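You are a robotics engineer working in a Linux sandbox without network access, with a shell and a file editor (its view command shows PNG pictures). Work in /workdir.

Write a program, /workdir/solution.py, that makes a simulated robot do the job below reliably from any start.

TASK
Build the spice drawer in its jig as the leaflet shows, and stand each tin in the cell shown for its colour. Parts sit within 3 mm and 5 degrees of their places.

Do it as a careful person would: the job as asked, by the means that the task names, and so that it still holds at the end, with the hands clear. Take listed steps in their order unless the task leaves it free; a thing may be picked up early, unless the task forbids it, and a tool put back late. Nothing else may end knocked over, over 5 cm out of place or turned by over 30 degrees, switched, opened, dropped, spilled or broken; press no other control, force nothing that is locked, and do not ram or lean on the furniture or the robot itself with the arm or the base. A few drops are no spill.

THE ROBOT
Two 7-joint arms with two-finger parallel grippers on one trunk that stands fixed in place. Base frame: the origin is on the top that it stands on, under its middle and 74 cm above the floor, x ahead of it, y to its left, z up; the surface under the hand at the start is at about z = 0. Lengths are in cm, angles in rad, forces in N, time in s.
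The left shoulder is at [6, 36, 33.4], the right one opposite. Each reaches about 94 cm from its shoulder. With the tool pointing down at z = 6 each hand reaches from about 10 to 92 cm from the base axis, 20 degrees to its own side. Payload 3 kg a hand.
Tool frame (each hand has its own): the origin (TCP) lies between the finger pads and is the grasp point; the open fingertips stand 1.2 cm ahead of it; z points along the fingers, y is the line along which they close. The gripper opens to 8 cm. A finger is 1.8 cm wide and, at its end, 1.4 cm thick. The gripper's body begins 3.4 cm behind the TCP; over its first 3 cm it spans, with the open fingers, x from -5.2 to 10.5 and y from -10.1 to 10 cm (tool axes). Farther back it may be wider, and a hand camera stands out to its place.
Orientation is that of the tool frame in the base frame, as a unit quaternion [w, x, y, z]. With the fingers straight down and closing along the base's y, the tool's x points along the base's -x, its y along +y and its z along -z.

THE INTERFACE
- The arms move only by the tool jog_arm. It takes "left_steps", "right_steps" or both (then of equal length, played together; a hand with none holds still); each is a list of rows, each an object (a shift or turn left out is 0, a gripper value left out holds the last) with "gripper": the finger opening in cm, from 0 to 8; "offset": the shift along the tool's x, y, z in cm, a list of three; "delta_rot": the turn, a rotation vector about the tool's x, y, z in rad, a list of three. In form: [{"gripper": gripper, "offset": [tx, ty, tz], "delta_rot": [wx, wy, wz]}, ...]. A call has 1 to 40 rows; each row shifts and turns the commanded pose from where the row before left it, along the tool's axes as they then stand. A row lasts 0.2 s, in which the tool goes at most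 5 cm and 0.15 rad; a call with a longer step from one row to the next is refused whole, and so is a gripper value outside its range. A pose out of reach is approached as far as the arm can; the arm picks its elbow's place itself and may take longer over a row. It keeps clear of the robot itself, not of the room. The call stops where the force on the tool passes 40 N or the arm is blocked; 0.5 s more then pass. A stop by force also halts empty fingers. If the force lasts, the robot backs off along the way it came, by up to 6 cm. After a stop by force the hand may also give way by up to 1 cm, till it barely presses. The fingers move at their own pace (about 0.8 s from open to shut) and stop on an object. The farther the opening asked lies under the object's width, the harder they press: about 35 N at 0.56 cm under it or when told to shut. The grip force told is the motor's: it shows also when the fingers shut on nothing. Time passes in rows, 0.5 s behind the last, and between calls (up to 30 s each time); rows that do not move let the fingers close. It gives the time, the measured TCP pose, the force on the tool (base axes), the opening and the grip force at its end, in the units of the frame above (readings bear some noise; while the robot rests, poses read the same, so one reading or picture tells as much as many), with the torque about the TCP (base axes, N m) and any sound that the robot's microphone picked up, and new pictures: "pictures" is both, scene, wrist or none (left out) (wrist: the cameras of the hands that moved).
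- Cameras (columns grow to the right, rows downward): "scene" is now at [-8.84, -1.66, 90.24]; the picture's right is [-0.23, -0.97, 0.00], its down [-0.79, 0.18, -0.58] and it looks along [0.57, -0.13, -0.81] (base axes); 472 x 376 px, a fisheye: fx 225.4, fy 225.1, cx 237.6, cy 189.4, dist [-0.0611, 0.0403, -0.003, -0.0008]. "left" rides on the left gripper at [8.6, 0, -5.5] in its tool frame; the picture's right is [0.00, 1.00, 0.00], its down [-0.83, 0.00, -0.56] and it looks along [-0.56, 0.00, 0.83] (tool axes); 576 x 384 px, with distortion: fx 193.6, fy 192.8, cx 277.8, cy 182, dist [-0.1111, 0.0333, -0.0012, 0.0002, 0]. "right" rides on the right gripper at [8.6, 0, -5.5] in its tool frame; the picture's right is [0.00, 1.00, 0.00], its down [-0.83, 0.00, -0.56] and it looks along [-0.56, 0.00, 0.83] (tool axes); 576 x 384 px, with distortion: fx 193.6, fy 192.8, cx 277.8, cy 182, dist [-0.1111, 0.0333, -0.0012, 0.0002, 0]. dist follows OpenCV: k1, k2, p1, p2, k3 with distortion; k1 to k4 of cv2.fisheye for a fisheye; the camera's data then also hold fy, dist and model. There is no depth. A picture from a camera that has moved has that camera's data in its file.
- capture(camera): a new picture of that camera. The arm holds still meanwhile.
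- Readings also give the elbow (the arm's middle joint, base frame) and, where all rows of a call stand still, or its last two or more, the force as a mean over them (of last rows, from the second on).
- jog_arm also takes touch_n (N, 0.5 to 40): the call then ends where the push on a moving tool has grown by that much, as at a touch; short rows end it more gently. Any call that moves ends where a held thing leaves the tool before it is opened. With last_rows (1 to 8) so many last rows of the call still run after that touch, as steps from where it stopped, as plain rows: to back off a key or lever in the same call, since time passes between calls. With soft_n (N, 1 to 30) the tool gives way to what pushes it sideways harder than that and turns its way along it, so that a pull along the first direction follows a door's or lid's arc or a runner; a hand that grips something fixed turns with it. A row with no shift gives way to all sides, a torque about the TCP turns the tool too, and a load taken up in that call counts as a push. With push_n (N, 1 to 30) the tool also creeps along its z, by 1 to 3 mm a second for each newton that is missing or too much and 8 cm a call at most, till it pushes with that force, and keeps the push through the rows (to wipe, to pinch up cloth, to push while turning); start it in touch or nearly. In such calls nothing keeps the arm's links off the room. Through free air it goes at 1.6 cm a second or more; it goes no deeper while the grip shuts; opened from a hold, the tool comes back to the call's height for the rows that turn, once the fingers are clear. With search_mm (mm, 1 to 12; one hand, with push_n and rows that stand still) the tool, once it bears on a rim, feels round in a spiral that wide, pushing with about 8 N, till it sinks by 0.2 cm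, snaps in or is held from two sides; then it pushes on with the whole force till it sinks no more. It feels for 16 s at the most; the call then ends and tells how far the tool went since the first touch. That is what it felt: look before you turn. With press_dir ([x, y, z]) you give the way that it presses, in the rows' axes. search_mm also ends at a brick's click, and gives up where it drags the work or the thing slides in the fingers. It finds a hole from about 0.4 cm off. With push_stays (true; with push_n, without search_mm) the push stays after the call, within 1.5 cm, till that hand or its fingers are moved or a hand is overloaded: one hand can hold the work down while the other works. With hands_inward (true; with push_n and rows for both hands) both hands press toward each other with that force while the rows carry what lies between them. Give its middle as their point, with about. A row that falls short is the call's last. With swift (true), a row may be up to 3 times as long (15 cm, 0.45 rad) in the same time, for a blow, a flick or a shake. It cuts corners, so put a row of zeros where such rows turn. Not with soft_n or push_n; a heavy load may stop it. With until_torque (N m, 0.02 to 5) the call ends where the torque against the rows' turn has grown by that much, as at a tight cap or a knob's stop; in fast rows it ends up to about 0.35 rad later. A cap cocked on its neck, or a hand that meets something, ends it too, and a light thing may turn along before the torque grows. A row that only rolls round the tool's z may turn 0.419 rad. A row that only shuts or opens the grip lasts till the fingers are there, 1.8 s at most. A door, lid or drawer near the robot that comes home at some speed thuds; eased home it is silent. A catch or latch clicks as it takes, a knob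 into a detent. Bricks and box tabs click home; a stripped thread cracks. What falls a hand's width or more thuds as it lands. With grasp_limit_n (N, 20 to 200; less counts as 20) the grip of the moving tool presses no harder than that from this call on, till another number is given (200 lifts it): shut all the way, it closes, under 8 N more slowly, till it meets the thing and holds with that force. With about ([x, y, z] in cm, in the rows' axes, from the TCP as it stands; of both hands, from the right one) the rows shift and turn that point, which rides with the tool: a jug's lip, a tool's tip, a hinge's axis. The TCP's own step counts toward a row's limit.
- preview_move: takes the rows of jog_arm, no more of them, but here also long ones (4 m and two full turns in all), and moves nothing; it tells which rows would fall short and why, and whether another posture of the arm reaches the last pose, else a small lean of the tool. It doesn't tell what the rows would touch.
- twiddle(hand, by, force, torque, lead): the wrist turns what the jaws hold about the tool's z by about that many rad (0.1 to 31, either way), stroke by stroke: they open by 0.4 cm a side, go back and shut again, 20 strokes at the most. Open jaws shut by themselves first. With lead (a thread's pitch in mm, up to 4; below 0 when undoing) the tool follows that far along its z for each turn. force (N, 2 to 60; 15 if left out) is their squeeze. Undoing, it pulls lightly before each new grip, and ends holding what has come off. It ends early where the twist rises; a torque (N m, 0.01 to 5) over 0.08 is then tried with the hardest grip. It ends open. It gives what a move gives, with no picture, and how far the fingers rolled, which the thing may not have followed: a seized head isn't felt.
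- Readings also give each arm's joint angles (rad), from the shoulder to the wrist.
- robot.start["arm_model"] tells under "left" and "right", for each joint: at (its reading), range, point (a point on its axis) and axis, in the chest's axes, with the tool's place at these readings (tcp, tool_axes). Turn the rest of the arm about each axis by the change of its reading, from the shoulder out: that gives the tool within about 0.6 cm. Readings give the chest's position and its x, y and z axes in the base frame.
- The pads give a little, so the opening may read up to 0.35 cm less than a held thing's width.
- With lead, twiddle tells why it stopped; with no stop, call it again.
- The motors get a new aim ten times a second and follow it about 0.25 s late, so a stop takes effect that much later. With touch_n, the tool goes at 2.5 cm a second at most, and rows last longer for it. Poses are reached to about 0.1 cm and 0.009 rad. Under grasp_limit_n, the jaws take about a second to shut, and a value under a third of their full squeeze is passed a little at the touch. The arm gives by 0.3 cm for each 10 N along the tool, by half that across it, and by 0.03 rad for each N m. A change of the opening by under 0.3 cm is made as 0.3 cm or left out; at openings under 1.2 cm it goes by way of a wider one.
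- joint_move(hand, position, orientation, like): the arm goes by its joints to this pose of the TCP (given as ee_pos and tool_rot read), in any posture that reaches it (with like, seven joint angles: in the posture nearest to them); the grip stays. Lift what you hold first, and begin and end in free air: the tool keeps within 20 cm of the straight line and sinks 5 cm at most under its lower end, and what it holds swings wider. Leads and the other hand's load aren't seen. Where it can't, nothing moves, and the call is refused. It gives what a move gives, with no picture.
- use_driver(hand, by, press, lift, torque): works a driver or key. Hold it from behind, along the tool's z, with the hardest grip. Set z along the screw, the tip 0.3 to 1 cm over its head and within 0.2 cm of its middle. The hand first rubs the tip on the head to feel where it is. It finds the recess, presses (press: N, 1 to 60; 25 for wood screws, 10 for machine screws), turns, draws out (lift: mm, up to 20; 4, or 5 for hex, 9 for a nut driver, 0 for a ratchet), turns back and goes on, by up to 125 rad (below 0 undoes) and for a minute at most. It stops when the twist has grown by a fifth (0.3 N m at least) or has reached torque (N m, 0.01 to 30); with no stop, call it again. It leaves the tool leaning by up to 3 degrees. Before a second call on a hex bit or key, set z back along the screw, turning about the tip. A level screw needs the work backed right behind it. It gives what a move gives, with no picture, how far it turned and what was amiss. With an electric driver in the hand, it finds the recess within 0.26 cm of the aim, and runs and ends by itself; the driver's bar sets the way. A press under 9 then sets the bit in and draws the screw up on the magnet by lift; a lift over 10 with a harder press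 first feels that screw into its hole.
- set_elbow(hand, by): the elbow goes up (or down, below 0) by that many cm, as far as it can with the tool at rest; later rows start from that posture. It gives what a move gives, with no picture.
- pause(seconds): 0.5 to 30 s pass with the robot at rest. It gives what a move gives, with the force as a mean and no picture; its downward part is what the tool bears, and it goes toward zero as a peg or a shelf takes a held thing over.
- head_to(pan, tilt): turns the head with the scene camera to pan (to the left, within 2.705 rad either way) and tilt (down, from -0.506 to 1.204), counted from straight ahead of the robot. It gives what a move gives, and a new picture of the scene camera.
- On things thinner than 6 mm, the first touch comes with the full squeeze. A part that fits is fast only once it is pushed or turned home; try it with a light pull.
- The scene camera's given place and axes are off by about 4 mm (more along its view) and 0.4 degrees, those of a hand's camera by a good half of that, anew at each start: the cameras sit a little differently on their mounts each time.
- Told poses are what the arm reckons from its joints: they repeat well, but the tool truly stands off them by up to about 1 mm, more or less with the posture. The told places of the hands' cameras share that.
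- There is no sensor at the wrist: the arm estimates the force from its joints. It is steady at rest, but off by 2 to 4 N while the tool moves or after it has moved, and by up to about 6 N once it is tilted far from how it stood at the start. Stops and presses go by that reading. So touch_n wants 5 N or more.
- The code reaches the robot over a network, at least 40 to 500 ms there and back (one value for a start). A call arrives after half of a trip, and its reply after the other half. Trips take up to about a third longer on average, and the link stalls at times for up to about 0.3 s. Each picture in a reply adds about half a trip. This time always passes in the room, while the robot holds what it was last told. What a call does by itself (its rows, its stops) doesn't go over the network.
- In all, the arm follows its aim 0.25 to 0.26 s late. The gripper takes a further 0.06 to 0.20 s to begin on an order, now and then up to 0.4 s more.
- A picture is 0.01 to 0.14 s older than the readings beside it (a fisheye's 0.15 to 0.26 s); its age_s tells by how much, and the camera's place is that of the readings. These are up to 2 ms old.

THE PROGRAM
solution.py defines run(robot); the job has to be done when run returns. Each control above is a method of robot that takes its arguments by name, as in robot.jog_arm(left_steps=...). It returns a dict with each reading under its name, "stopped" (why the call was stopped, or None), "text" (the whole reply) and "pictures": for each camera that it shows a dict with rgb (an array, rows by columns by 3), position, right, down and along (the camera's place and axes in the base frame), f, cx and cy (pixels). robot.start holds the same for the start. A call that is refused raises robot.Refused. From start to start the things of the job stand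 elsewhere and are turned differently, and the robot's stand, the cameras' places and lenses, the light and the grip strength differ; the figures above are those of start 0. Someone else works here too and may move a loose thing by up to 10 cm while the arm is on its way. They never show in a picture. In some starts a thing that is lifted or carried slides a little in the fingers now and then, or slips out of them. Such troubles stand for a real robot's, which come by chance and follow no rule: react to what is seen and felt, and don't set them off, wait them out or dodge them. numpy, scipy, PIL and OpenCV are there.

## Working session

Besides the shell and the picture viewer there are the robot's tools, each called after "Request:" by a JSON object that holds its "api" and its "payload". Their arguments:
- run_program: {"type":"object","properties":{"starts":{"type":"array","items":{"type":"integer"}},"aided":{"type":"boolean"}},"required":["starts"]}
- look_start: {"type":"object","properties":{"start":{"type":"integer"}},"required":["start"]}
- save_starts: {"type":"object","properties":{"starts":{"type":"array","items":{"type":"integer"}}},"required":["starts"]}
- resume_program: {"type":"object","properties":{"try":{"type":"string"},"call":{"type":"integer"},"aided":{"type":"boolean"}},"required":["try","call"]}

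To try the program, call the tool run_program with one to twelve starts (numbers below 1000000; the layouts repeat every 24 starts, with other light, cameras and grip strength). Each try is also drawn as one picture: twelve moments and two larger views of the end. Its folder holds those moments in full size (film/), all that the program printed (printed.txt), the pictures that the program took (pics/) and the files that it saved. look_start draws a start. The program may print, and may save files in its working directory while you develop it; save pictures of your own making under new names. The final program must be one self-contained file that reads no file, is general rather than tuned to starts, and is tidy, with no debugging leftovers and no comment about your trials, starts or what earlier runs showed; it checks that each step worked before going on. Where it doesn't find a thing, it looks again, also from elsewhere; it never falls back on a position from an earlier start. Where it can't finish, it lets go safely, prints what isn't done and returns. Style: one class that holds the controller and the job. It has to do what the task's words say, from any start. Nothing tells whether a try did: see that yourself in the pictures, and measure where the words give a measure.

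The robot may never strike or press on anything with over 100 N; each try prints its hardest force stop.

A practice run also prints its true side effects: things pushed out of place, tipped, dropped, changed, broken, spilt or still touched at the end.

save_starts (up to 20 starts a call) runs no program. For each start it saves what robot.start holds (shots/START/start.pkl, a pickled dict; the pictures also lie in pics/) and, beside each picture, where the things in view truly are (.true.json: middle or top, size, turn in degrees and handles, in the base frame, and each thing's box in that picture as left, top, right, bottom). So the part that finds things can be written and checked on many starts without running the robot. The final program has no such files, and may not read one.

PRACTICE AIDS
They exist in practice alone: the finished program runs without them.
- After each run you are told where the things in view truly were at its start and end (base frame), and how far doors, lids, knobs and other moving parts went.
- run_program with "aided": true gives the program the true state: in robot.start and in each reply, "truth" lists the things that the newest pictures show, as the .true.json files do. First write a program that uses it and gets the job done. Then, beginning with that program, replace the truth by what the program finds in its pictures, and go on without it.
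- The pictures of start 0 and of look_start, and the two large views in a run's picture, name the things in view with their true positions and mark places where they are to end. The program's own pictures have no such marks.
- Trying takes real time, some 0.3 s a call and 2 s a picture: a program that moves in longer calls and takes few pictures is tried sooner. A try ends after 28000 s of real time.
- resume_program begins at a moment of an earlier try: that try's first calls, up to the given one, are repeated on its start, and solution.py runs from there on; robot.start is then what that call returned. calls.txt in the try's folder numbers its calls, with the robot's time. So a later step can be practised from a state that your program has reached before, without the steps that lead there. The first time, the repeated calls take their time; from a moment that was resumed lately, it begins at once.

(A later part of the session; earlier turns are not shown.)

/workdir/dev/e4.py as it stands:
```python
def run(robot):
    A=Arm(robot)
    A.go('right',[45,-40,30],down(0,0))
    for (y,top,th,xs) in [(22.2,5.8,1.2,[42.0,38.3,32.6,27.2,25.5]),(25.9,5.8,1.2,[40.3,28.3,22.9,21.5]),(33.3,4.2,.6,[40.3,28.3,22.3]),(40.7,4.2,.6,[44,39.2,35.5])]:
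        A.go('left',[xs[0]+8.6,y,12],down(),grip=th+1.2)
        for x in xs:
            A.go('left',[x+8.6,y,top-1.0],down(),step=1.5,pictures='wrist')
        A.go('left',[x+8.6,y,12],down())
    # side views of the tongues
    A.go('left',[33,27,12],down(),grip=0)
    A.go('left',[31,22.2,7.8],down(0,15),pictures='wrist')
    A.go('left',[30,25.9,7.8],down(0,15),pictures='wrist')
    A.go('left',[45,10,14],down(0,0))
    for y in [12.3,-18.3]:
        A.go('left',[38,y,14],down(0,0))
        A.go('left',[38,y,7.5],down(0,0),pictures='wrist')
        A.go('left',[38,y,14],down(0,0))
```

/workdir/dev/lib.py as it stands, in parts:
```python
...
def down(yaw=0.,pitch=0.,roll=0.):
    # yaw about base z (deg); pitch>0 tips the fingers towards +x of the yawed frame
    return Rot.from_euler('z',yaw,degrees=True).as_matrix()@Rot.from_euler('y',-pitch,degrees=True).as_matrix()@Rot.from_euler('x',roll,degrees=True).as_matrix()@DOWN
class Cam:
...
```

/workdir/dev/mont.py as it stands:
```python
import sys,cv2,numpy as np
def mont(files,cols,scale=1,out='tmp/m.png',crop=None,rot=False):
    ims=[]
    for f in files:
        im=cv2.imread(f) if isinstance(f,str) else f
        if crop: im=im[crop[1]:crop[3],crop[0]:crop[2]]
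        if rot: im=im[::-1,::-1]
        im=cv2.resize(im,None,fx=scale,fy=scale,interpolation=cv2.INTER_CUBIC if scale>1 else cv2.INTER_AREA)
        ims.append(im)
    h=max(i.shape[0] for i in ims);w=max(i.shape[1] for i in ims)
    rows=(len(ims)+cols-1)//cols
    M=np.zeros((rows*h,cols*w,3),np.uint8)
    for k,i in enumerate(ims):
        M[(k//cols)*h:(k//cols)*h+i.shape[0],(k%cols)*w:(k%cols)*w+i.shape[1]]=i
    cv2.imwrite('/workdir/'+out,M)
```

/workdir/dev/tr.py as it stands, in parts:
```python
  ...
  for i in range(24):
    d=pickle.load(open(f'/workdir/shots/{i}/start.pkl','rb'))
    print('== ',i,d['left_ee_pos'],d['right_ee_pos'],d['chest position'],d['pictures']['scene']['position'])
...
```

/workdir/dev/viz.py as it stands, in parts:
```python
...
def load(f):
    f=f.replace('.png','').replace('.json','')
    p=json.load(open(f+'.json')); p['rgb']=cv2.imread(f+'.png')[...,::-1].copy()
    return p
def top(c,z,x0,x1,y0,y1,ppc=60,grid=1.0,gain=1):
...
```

View /workdir/tmp/m2.png

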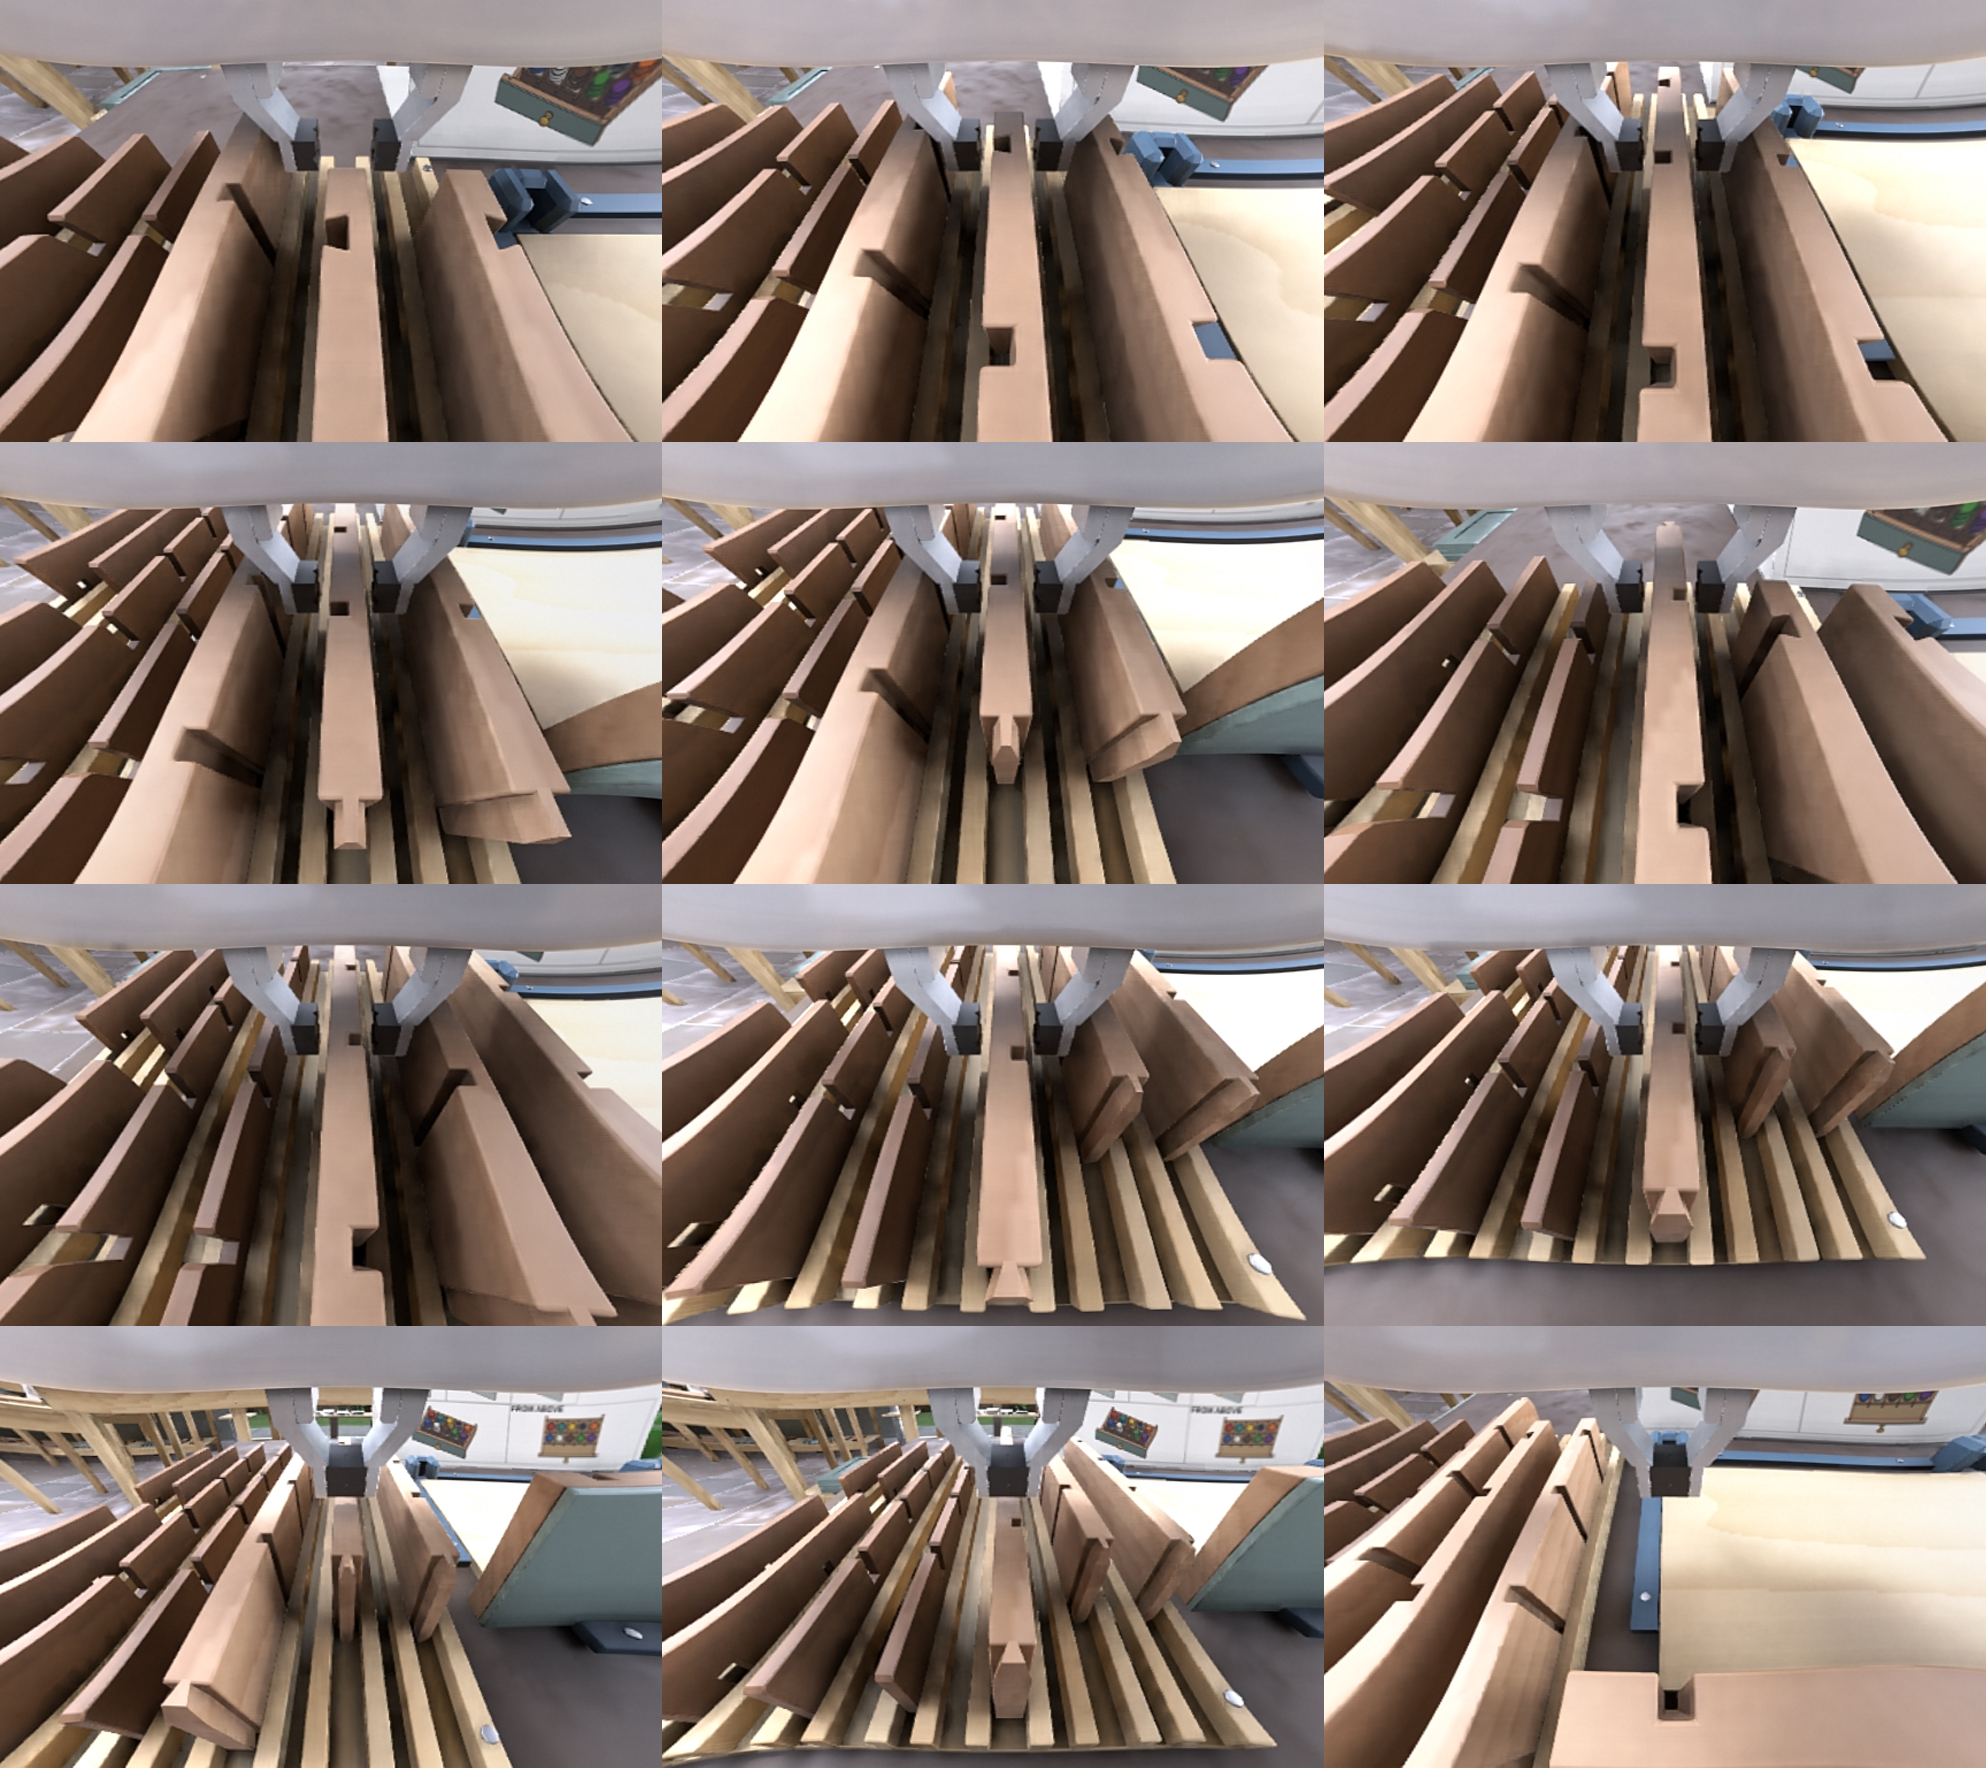

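```bash
cd /workdir; cat > dev/kin.py <<'E'
import sys; sys.path.insert(0,'/workdir/dev')
from lib import *
class Kin:
    def __init__(s,m,chest=(0,0,33.4)):
        s.at=np.array(m['at']); s.lo,s.hi=np.array(m['range']).T
        s.pt=np.array(m['point'])+chest; s.ax=np.array(m['axis']); s.ax/=np.linalg.norm(s.ax,axis=1,keepdims=True)
        s.tcp=np.array(m['tcp'])+chest; s.R0=Rot.from_matrix(np.array(m['tool_axes']).T).as_matrix()
    def fk(s,q):
        R=np.eye(3);t=np.zeros(3);P=[];A=[]
        E=Rot.from_rotvec(s.ax*(q-s.at)[:,None]).as_matrix()
        for i in range(7):
            P.append(R@s.pt[i]+t);A.append(R@s.ax[i])
            t=t+R@(s.pt[i]-E[i]@s.pt[i]);R=R@E[i]
        return R@s.tcp+t,R@s.R0,np.array(P),np.array(A)
    def ik(s,p,R,q,fix=None,it=60):
        q=np.array(q,float)
        for _ in range(it):
            p1,R1,P,A=s.fk(q)
            e=np.r_[(p-p1)/30,Rot.from_matrix(R@R1.T).as_rotvec()]
            if np.abs(e).max()<1e-4: return q
            J=np.r_[np.cross(A,p1-P).T/30,A.T]
            if fix is not None: J[:,fix]=0
            dq=J.T@np.linalg.solve(J@J.T+1e-4*np.eye(6),e)
            q+=dq*min(1,0.4/np.abs(dq).max())
        return None
    def margin(s,q): return np.minimum(q-s.lo,s.hi-q)
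if __name__=='__main__':
    d=pickle.load(open('/workdir/shots/0/start.pkl','rb'))
    K=Kin(d['arm_model']['left'])
    np.set_printoptions(precision=2,suppress=True,linewidth=150)
    print(K.fk(np.array([-1.107,-1.005,1.672,3.032,1.573,0.962,-2.525]))[:2])
    rng=np.random.default_rng(0)
    for p,R in [([26.3,37,3.4],down()),([26.3,37,12],down()),([31.3,37,3.4],down()),([31.3,37,12],down()),([26.3,37,3.4],down(0,-15)),([26.3,37,12],down(0,-15)),([32.5,26,12],down()),([33.6,18.5,12],down())]:
        S=[]
        for k in range(150):
            q=K.ik(np.array(p),R,rng.uniform(K.lo,K.hi))
            if q is None: continue
            q=(q-(K.lo+K.hi)/2+np.pi)%(2*np.pi)-np.pi+(K.lo+K.hi)/2
            if K.margin(q).min()>0.0: S.append((K.margin(q).min(),q))
        S.sort(key=lambda x:-x[0])
        print(p,len(S))
        for m,q in S[::max(1,len(S)//8)]: print('   ',round(m,2),q,K.fk(q)[2][3],K.fk(q)[2][4])
E
python3 dev/kin.py
```

```text
(array([31.06, 38.18,  8.23]), array([[-0.01,  1.  ,  0.  ],
       [ 1.  ,  0.01,  0.04],
       [ 0.04,  0.  , -1.  ]]))
[26.3, 37, 3.4] 18
    0.18 [ 0.06  0.25  0.19  2.85  2.34 -0.06 -2.1 ] [21.47 33.5  62.06] [30.71 29.39 24.11]
    0.14 [-0.28  0.23 -0.12  2.89 -2.19 -0.03  1.79] [20.3  41.11 62.32] [28.2  45.58 24.11]
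    0.12 [ 0.28  0.22  0.04  2.92  2.11 -0.01 -1.78] [20.22 31.47 62.46] [28.12 28.39 24.11]
    0.09 [-0.58  0.21  0.12  2.94 -2.02  0.03  1.56] [18.76 43.22 62.59] [26.16 45.79 24.11]
    0.04 [ 1.14  0.26 -0.7   3.    1.88  0.17 -1.43] [16.71 25.38 62.38] [25.05 28.29 24.11]
    0.02 [ 1.36  0.31 -0.88  3.01  1.86  0.25 -1.36] [15.32 23.1  61.93] [24.5  28.39 24.11]
    0.02 [ 1.45  0.34 -0.95  3.02  1.85  0.29 -1.33] [14.46 21.77 61.56] [24.24 28.45 24.11]
    0.01 [ 1.49 -0.39 -2.11  3.03 -1.84  0.35  1.2 ] [11.72 52.56 60.97] [23.11 45.19 24.11]
    0.0 [-1.69  0.42  1.05  3.03 -1.84  0.37  1.19] [11.15 53.23 60.67] [22.99 45.15 24.11]
[26.3, 37, 12] 3
    0.04 [ 1.53 -0.43 -1.3   2.91  2.24 -0.54 -2.05] [13.46 47.59 63.02] [30.37 29.2  32.71]
    0.02 [ 1.54 -0.46 -1.3   2.92  2.21 -0.56 -2.02] [13.55 48.19 62.75] [30.12 29.08 32.71]
    0.01 [-1.64 -0.47  1.3   2.92 -2.19 -0.57  1.9 ] [14.81 24.19 62.56] [29.13 45.33 32.71]
[31.3, 37, 3.4] 46
    0.35 [-0.24  0.34  0.42  2.69  2.37 -0.2  -2.22] [24.02 37.03 60.63] [36.65 30.02 24.11]
    0.19 [-0.62  0.39  0.85  2.85  1.68 -0.29 -1.49] [23.39 40.71 60.65] [30.57 28.23 24.11]
    0.12 [ 1.84 -0.33 -2.31  2.92 -1.61  0.25  1.12] [16.06 49.43 61.43] [27.44 44.9  24.11]
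    0.11 [ 1.46  0.46 -1.03  2.93  1.65  0.39 -1.18] [14.96 19.07 59.86] [27.93 28.87 24.11]
    0.11 [ 1.56  0.55 -1.1   2.93  1.68  0.48 -1.16] [13.48 16.47 58.49] [27.81 28.92 24.11]
    0.09 [ 1.79  0.87 -1.21  2.95  1.76  0.81 -1.1 ] [ 7.87  8.95 51.61] [27.3  29.16 24.11]
    0.07 [-2.02  1.19  1.21  2.97 -1.86  1.13  0.94] [-0.17 66.76 42.5 ] [26.12 44.11 24.11]
    0.06 [ 2.02  1.37 -1.19  2.98  1.92  1.31 -0.97] [-0.8   4.21 36.58] [26.3  29.76 24.11]
    0.04 [ 2.11  1.56 -1.14  2.99  2.    1.5  -0.9 ] [-3.71  4.97 30.25] [25.83 30.11 24.11]
    0.0 [-0.28  0.21  0.49  3.03  0.92 -0.12 -0.71] [20.17 36.05 62.83] [24.64 31.25 24.11]
[31.3, 37, 12] 3
    0.12 [ 1.98 -0.19 -1.89  2.66  2.72 -0.45 -2.67] [16.6  40.71 63.94] [39.13 33.   32.71]
    0.04 [ 0.96  0.15 -1.1   2.65 -2.82 -0.44 -3.57] [16.86 33.31 64.09] [39.31 40.63 32.71]
    0.01 [-1.35  0.41  1.55  2.74  2.29 -0.56 -2.18] [16.85 46.77 62.27] [36.37 29.81 32.71]
[26.3, 37, 3.4] 31
    0.15 [ 2.7  -0.49 -2.61  2.61  2.57 -0.43 -2.51] [26.97 41.28 57.88] [38.54 31.84 21.56]
    0.12 [-0.31  0.47  0.37  2.59  2.74 -0.4  -2.71] [27.07 39.69 58.09] [39.36 33.29 21.34]
    0.06 [-2.02  1.17  1.25  2.98 -1.6   1.29  0.87] [ 0.08 66.56 43.29] [26.18 43.73 24.87]
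    0.06 [ 1.85  0.95 -1.25  2.98  1.5   1.05 -0.94] [ 5.97  7.68 49.67] [26.65 29.89 24.75]
    0.06 [-1.31 -0.89  1.89  2.98  1.48  0.99 -0.94] [ 6.88  8.63 51.21] [26.62 29.92 24.75]
    0.06 [-2.09  1.36  1.23  2.98 -1.67  1.48  0.86] [-2.79 67.23 37.21] [26.11 43.66 24.89]
    0.06 [-1.09 -1.47  1.94  2.98  1.71  1.57 -0.92] [-1.88  4.3  33.46] [26.53 29.98 24.78]
    0.05 [-0.26  0.46  0.3   2.58  2.81 -0.4  -2.79] [27.11 39.07 58.14] [39.64 33.98 21.27]
    0.05 [ 2.14  1.68 -1.15  2.99  1.8   1.78 -0.89] [-4.43  5.79 26.67] [26.3  30.17 24.84]
    0.03 [-2.43 -0.63  2.22  2.69 -2.17 -0.55  2.  ] [27.41 26.17 56.03] [35.22 44.98 22.45]
    0.01 [-1.67 -0.34  2.02  3.02  1.08  0.45 -0.74] [14.73 22.77 61.96] [25.39 31.06 25.08]
[26.3, 37, 12] 6
    0.01 [-2.2   1.69  1.54  3.03 -1.41  1.86  0.87] [-5.76 66.19 29.28] [26.16 43.7  33.48]
    0.01 [-1.02 -1.68  1.6   3.03  1.4   1.84 -0.94] [-3.46  4.96 29.62] [26.67 29.88 33.34]
    0.01 [-1.02 -1.62  1.59  3.03  1.38  1.77 -0.93] [-3.54  4.8  31.88] [26.6  29.93 33.36]
    0.01 [-1.02 -1.59  1.58  3.03  1.37  1.75 -0.93] [-3.56  4.77 32.66] [26.57 29.95 33.37]
    0.0 [-2.2   1.52  1.59  3.03 -1.35  1.7   0.84] [-5.95 66.35 35.09] [25.98 43.54 33.52]
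    0.0 [-2.2   1.5   1.6   3.03 -1.34  1.68  0.84] [-5.95 66.29 36.  ] [25.95 43.51 33.53]
[32.5, 26, 12] 36
    0.1 [-1.97 -0.21  2.22  2.56 -2.76 -0.48 -3.22] [16.56 27.85 63.22] [41.27 26.66 32.71]
    0.08 [ 1.29  0.25 -1.07  2.57 -2.66 -0.49 -3.33] [16.18 26.72 63.02] [41.13 27.67 32.71]
    0.08 [-1.7   1.46  1.56  2.96 -1.56  1.46  1.26] [10.28 68.21 36.72] [29.8  34.37 32.71]
    0.07 [-1.71  1.11  1.64  2.96 -1.41  1.13  1.24] [10.3  64.86 48.09] [29.59 34.3  32.71]
    0.07 [ 2.45  0.93 -1.69  2.97  1.33  0.96 -0.48] [-7.86 14.04 53.21] [24.7  21.94 32.71]
    0.06 [-1.76  0.82  1.73  2.98 -1.27  0.86  1.17] [ 9.92 59.34 55.91] [29.08 34.1  32.71]
    0.04 [-1.81  0.67  1.81  2.99 -1.16  0.72  1.11] [ 9.52 55.56 59.33] [28.61 33.89 32.71]
    0.03 [ 2.59  0.58 -1.89  3.    1.06  0.63 -0.33] [-2.65 21.45 61.34] [24.19 23.11 32.71]
    0.02 [-0.51 -0.52  1.19  3.01  1.    0.58 -0.29] [-1.7  22.94 62.34] [24.08 23.45 32.71]
[33.6, 18.5, 12] 57
    0.22 [ 2.46  1.51 -1.55  2.82  1.57  1.51 -0.36] [-13.44   9.81  35.11] [25.35 15.43 32.71]
    0.2 [-1.34  1.    1.6   2.83 -1.35  1.04  1.44] [20.08 59.86 50.71] [32.45 27.22 32.71]
    0.15 [ 1.69 -0.46 -1.36  2.89 -0.94  0.57  1.21] [15.48 47.52 62.46] [30.48 26.72 32.71]
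    0.12 [-1.62  0.3   2.01  2.92 -0.68  0.45  1.03] [13.16 42.55 64.59] [29.08 26.04 32.71]
    0.1 [-1.86  0.22  2.29  2.94 -0.46  0.39  0.88] [11.46 39.38 65.43] [27.96 25.25 32.71]
    0.09 [ 0.1  -0.19  0.55  2.95  0.27  0.36  0.38] [ 6.66 31.62 65.76] [25.42 21.74 32.71]
    0.08 [ 0.88 -0.17 -0.36  2.95 -0.18  0.36  0.69] [ 9.62 36.25 65.86] [26.79 24.07 32.71]
    0.08 [ 0.71 -0.17 -0.17  2.96 -0.08  0.35  0.62] [ 9.   35.24 65.92] [26.43 23.6  32.71]
    0.0 [-1.75 -0.37  2.16  2.44 -2.56 -0.57 -3.21] [15.54 21.86 61.26] [42.37 19.09 32.71]
```

```bash
cd /workdir; python3 - <<'E'
import sys; sys.path.insert(0,'dev')
from viz import *
ims=[]
for i in range(24):
    d=pickle.load(open(f'shots/{i}/start.pkl','rb'))
    c=Cam(d['pictures']['scene'])
    im=top(c,2,-15,85,-95,70,3.9,10,gain=1.2)
    cv2.putText(im,str(i),(5,385),0,0.9,(255,255,0),2)
    ims.append(im)
mont(ims[:12],3,1,'tmp/m1.png');mont(ims[12:],3,1,'tmp/m2.png')
E
```

```text
(no output)
```

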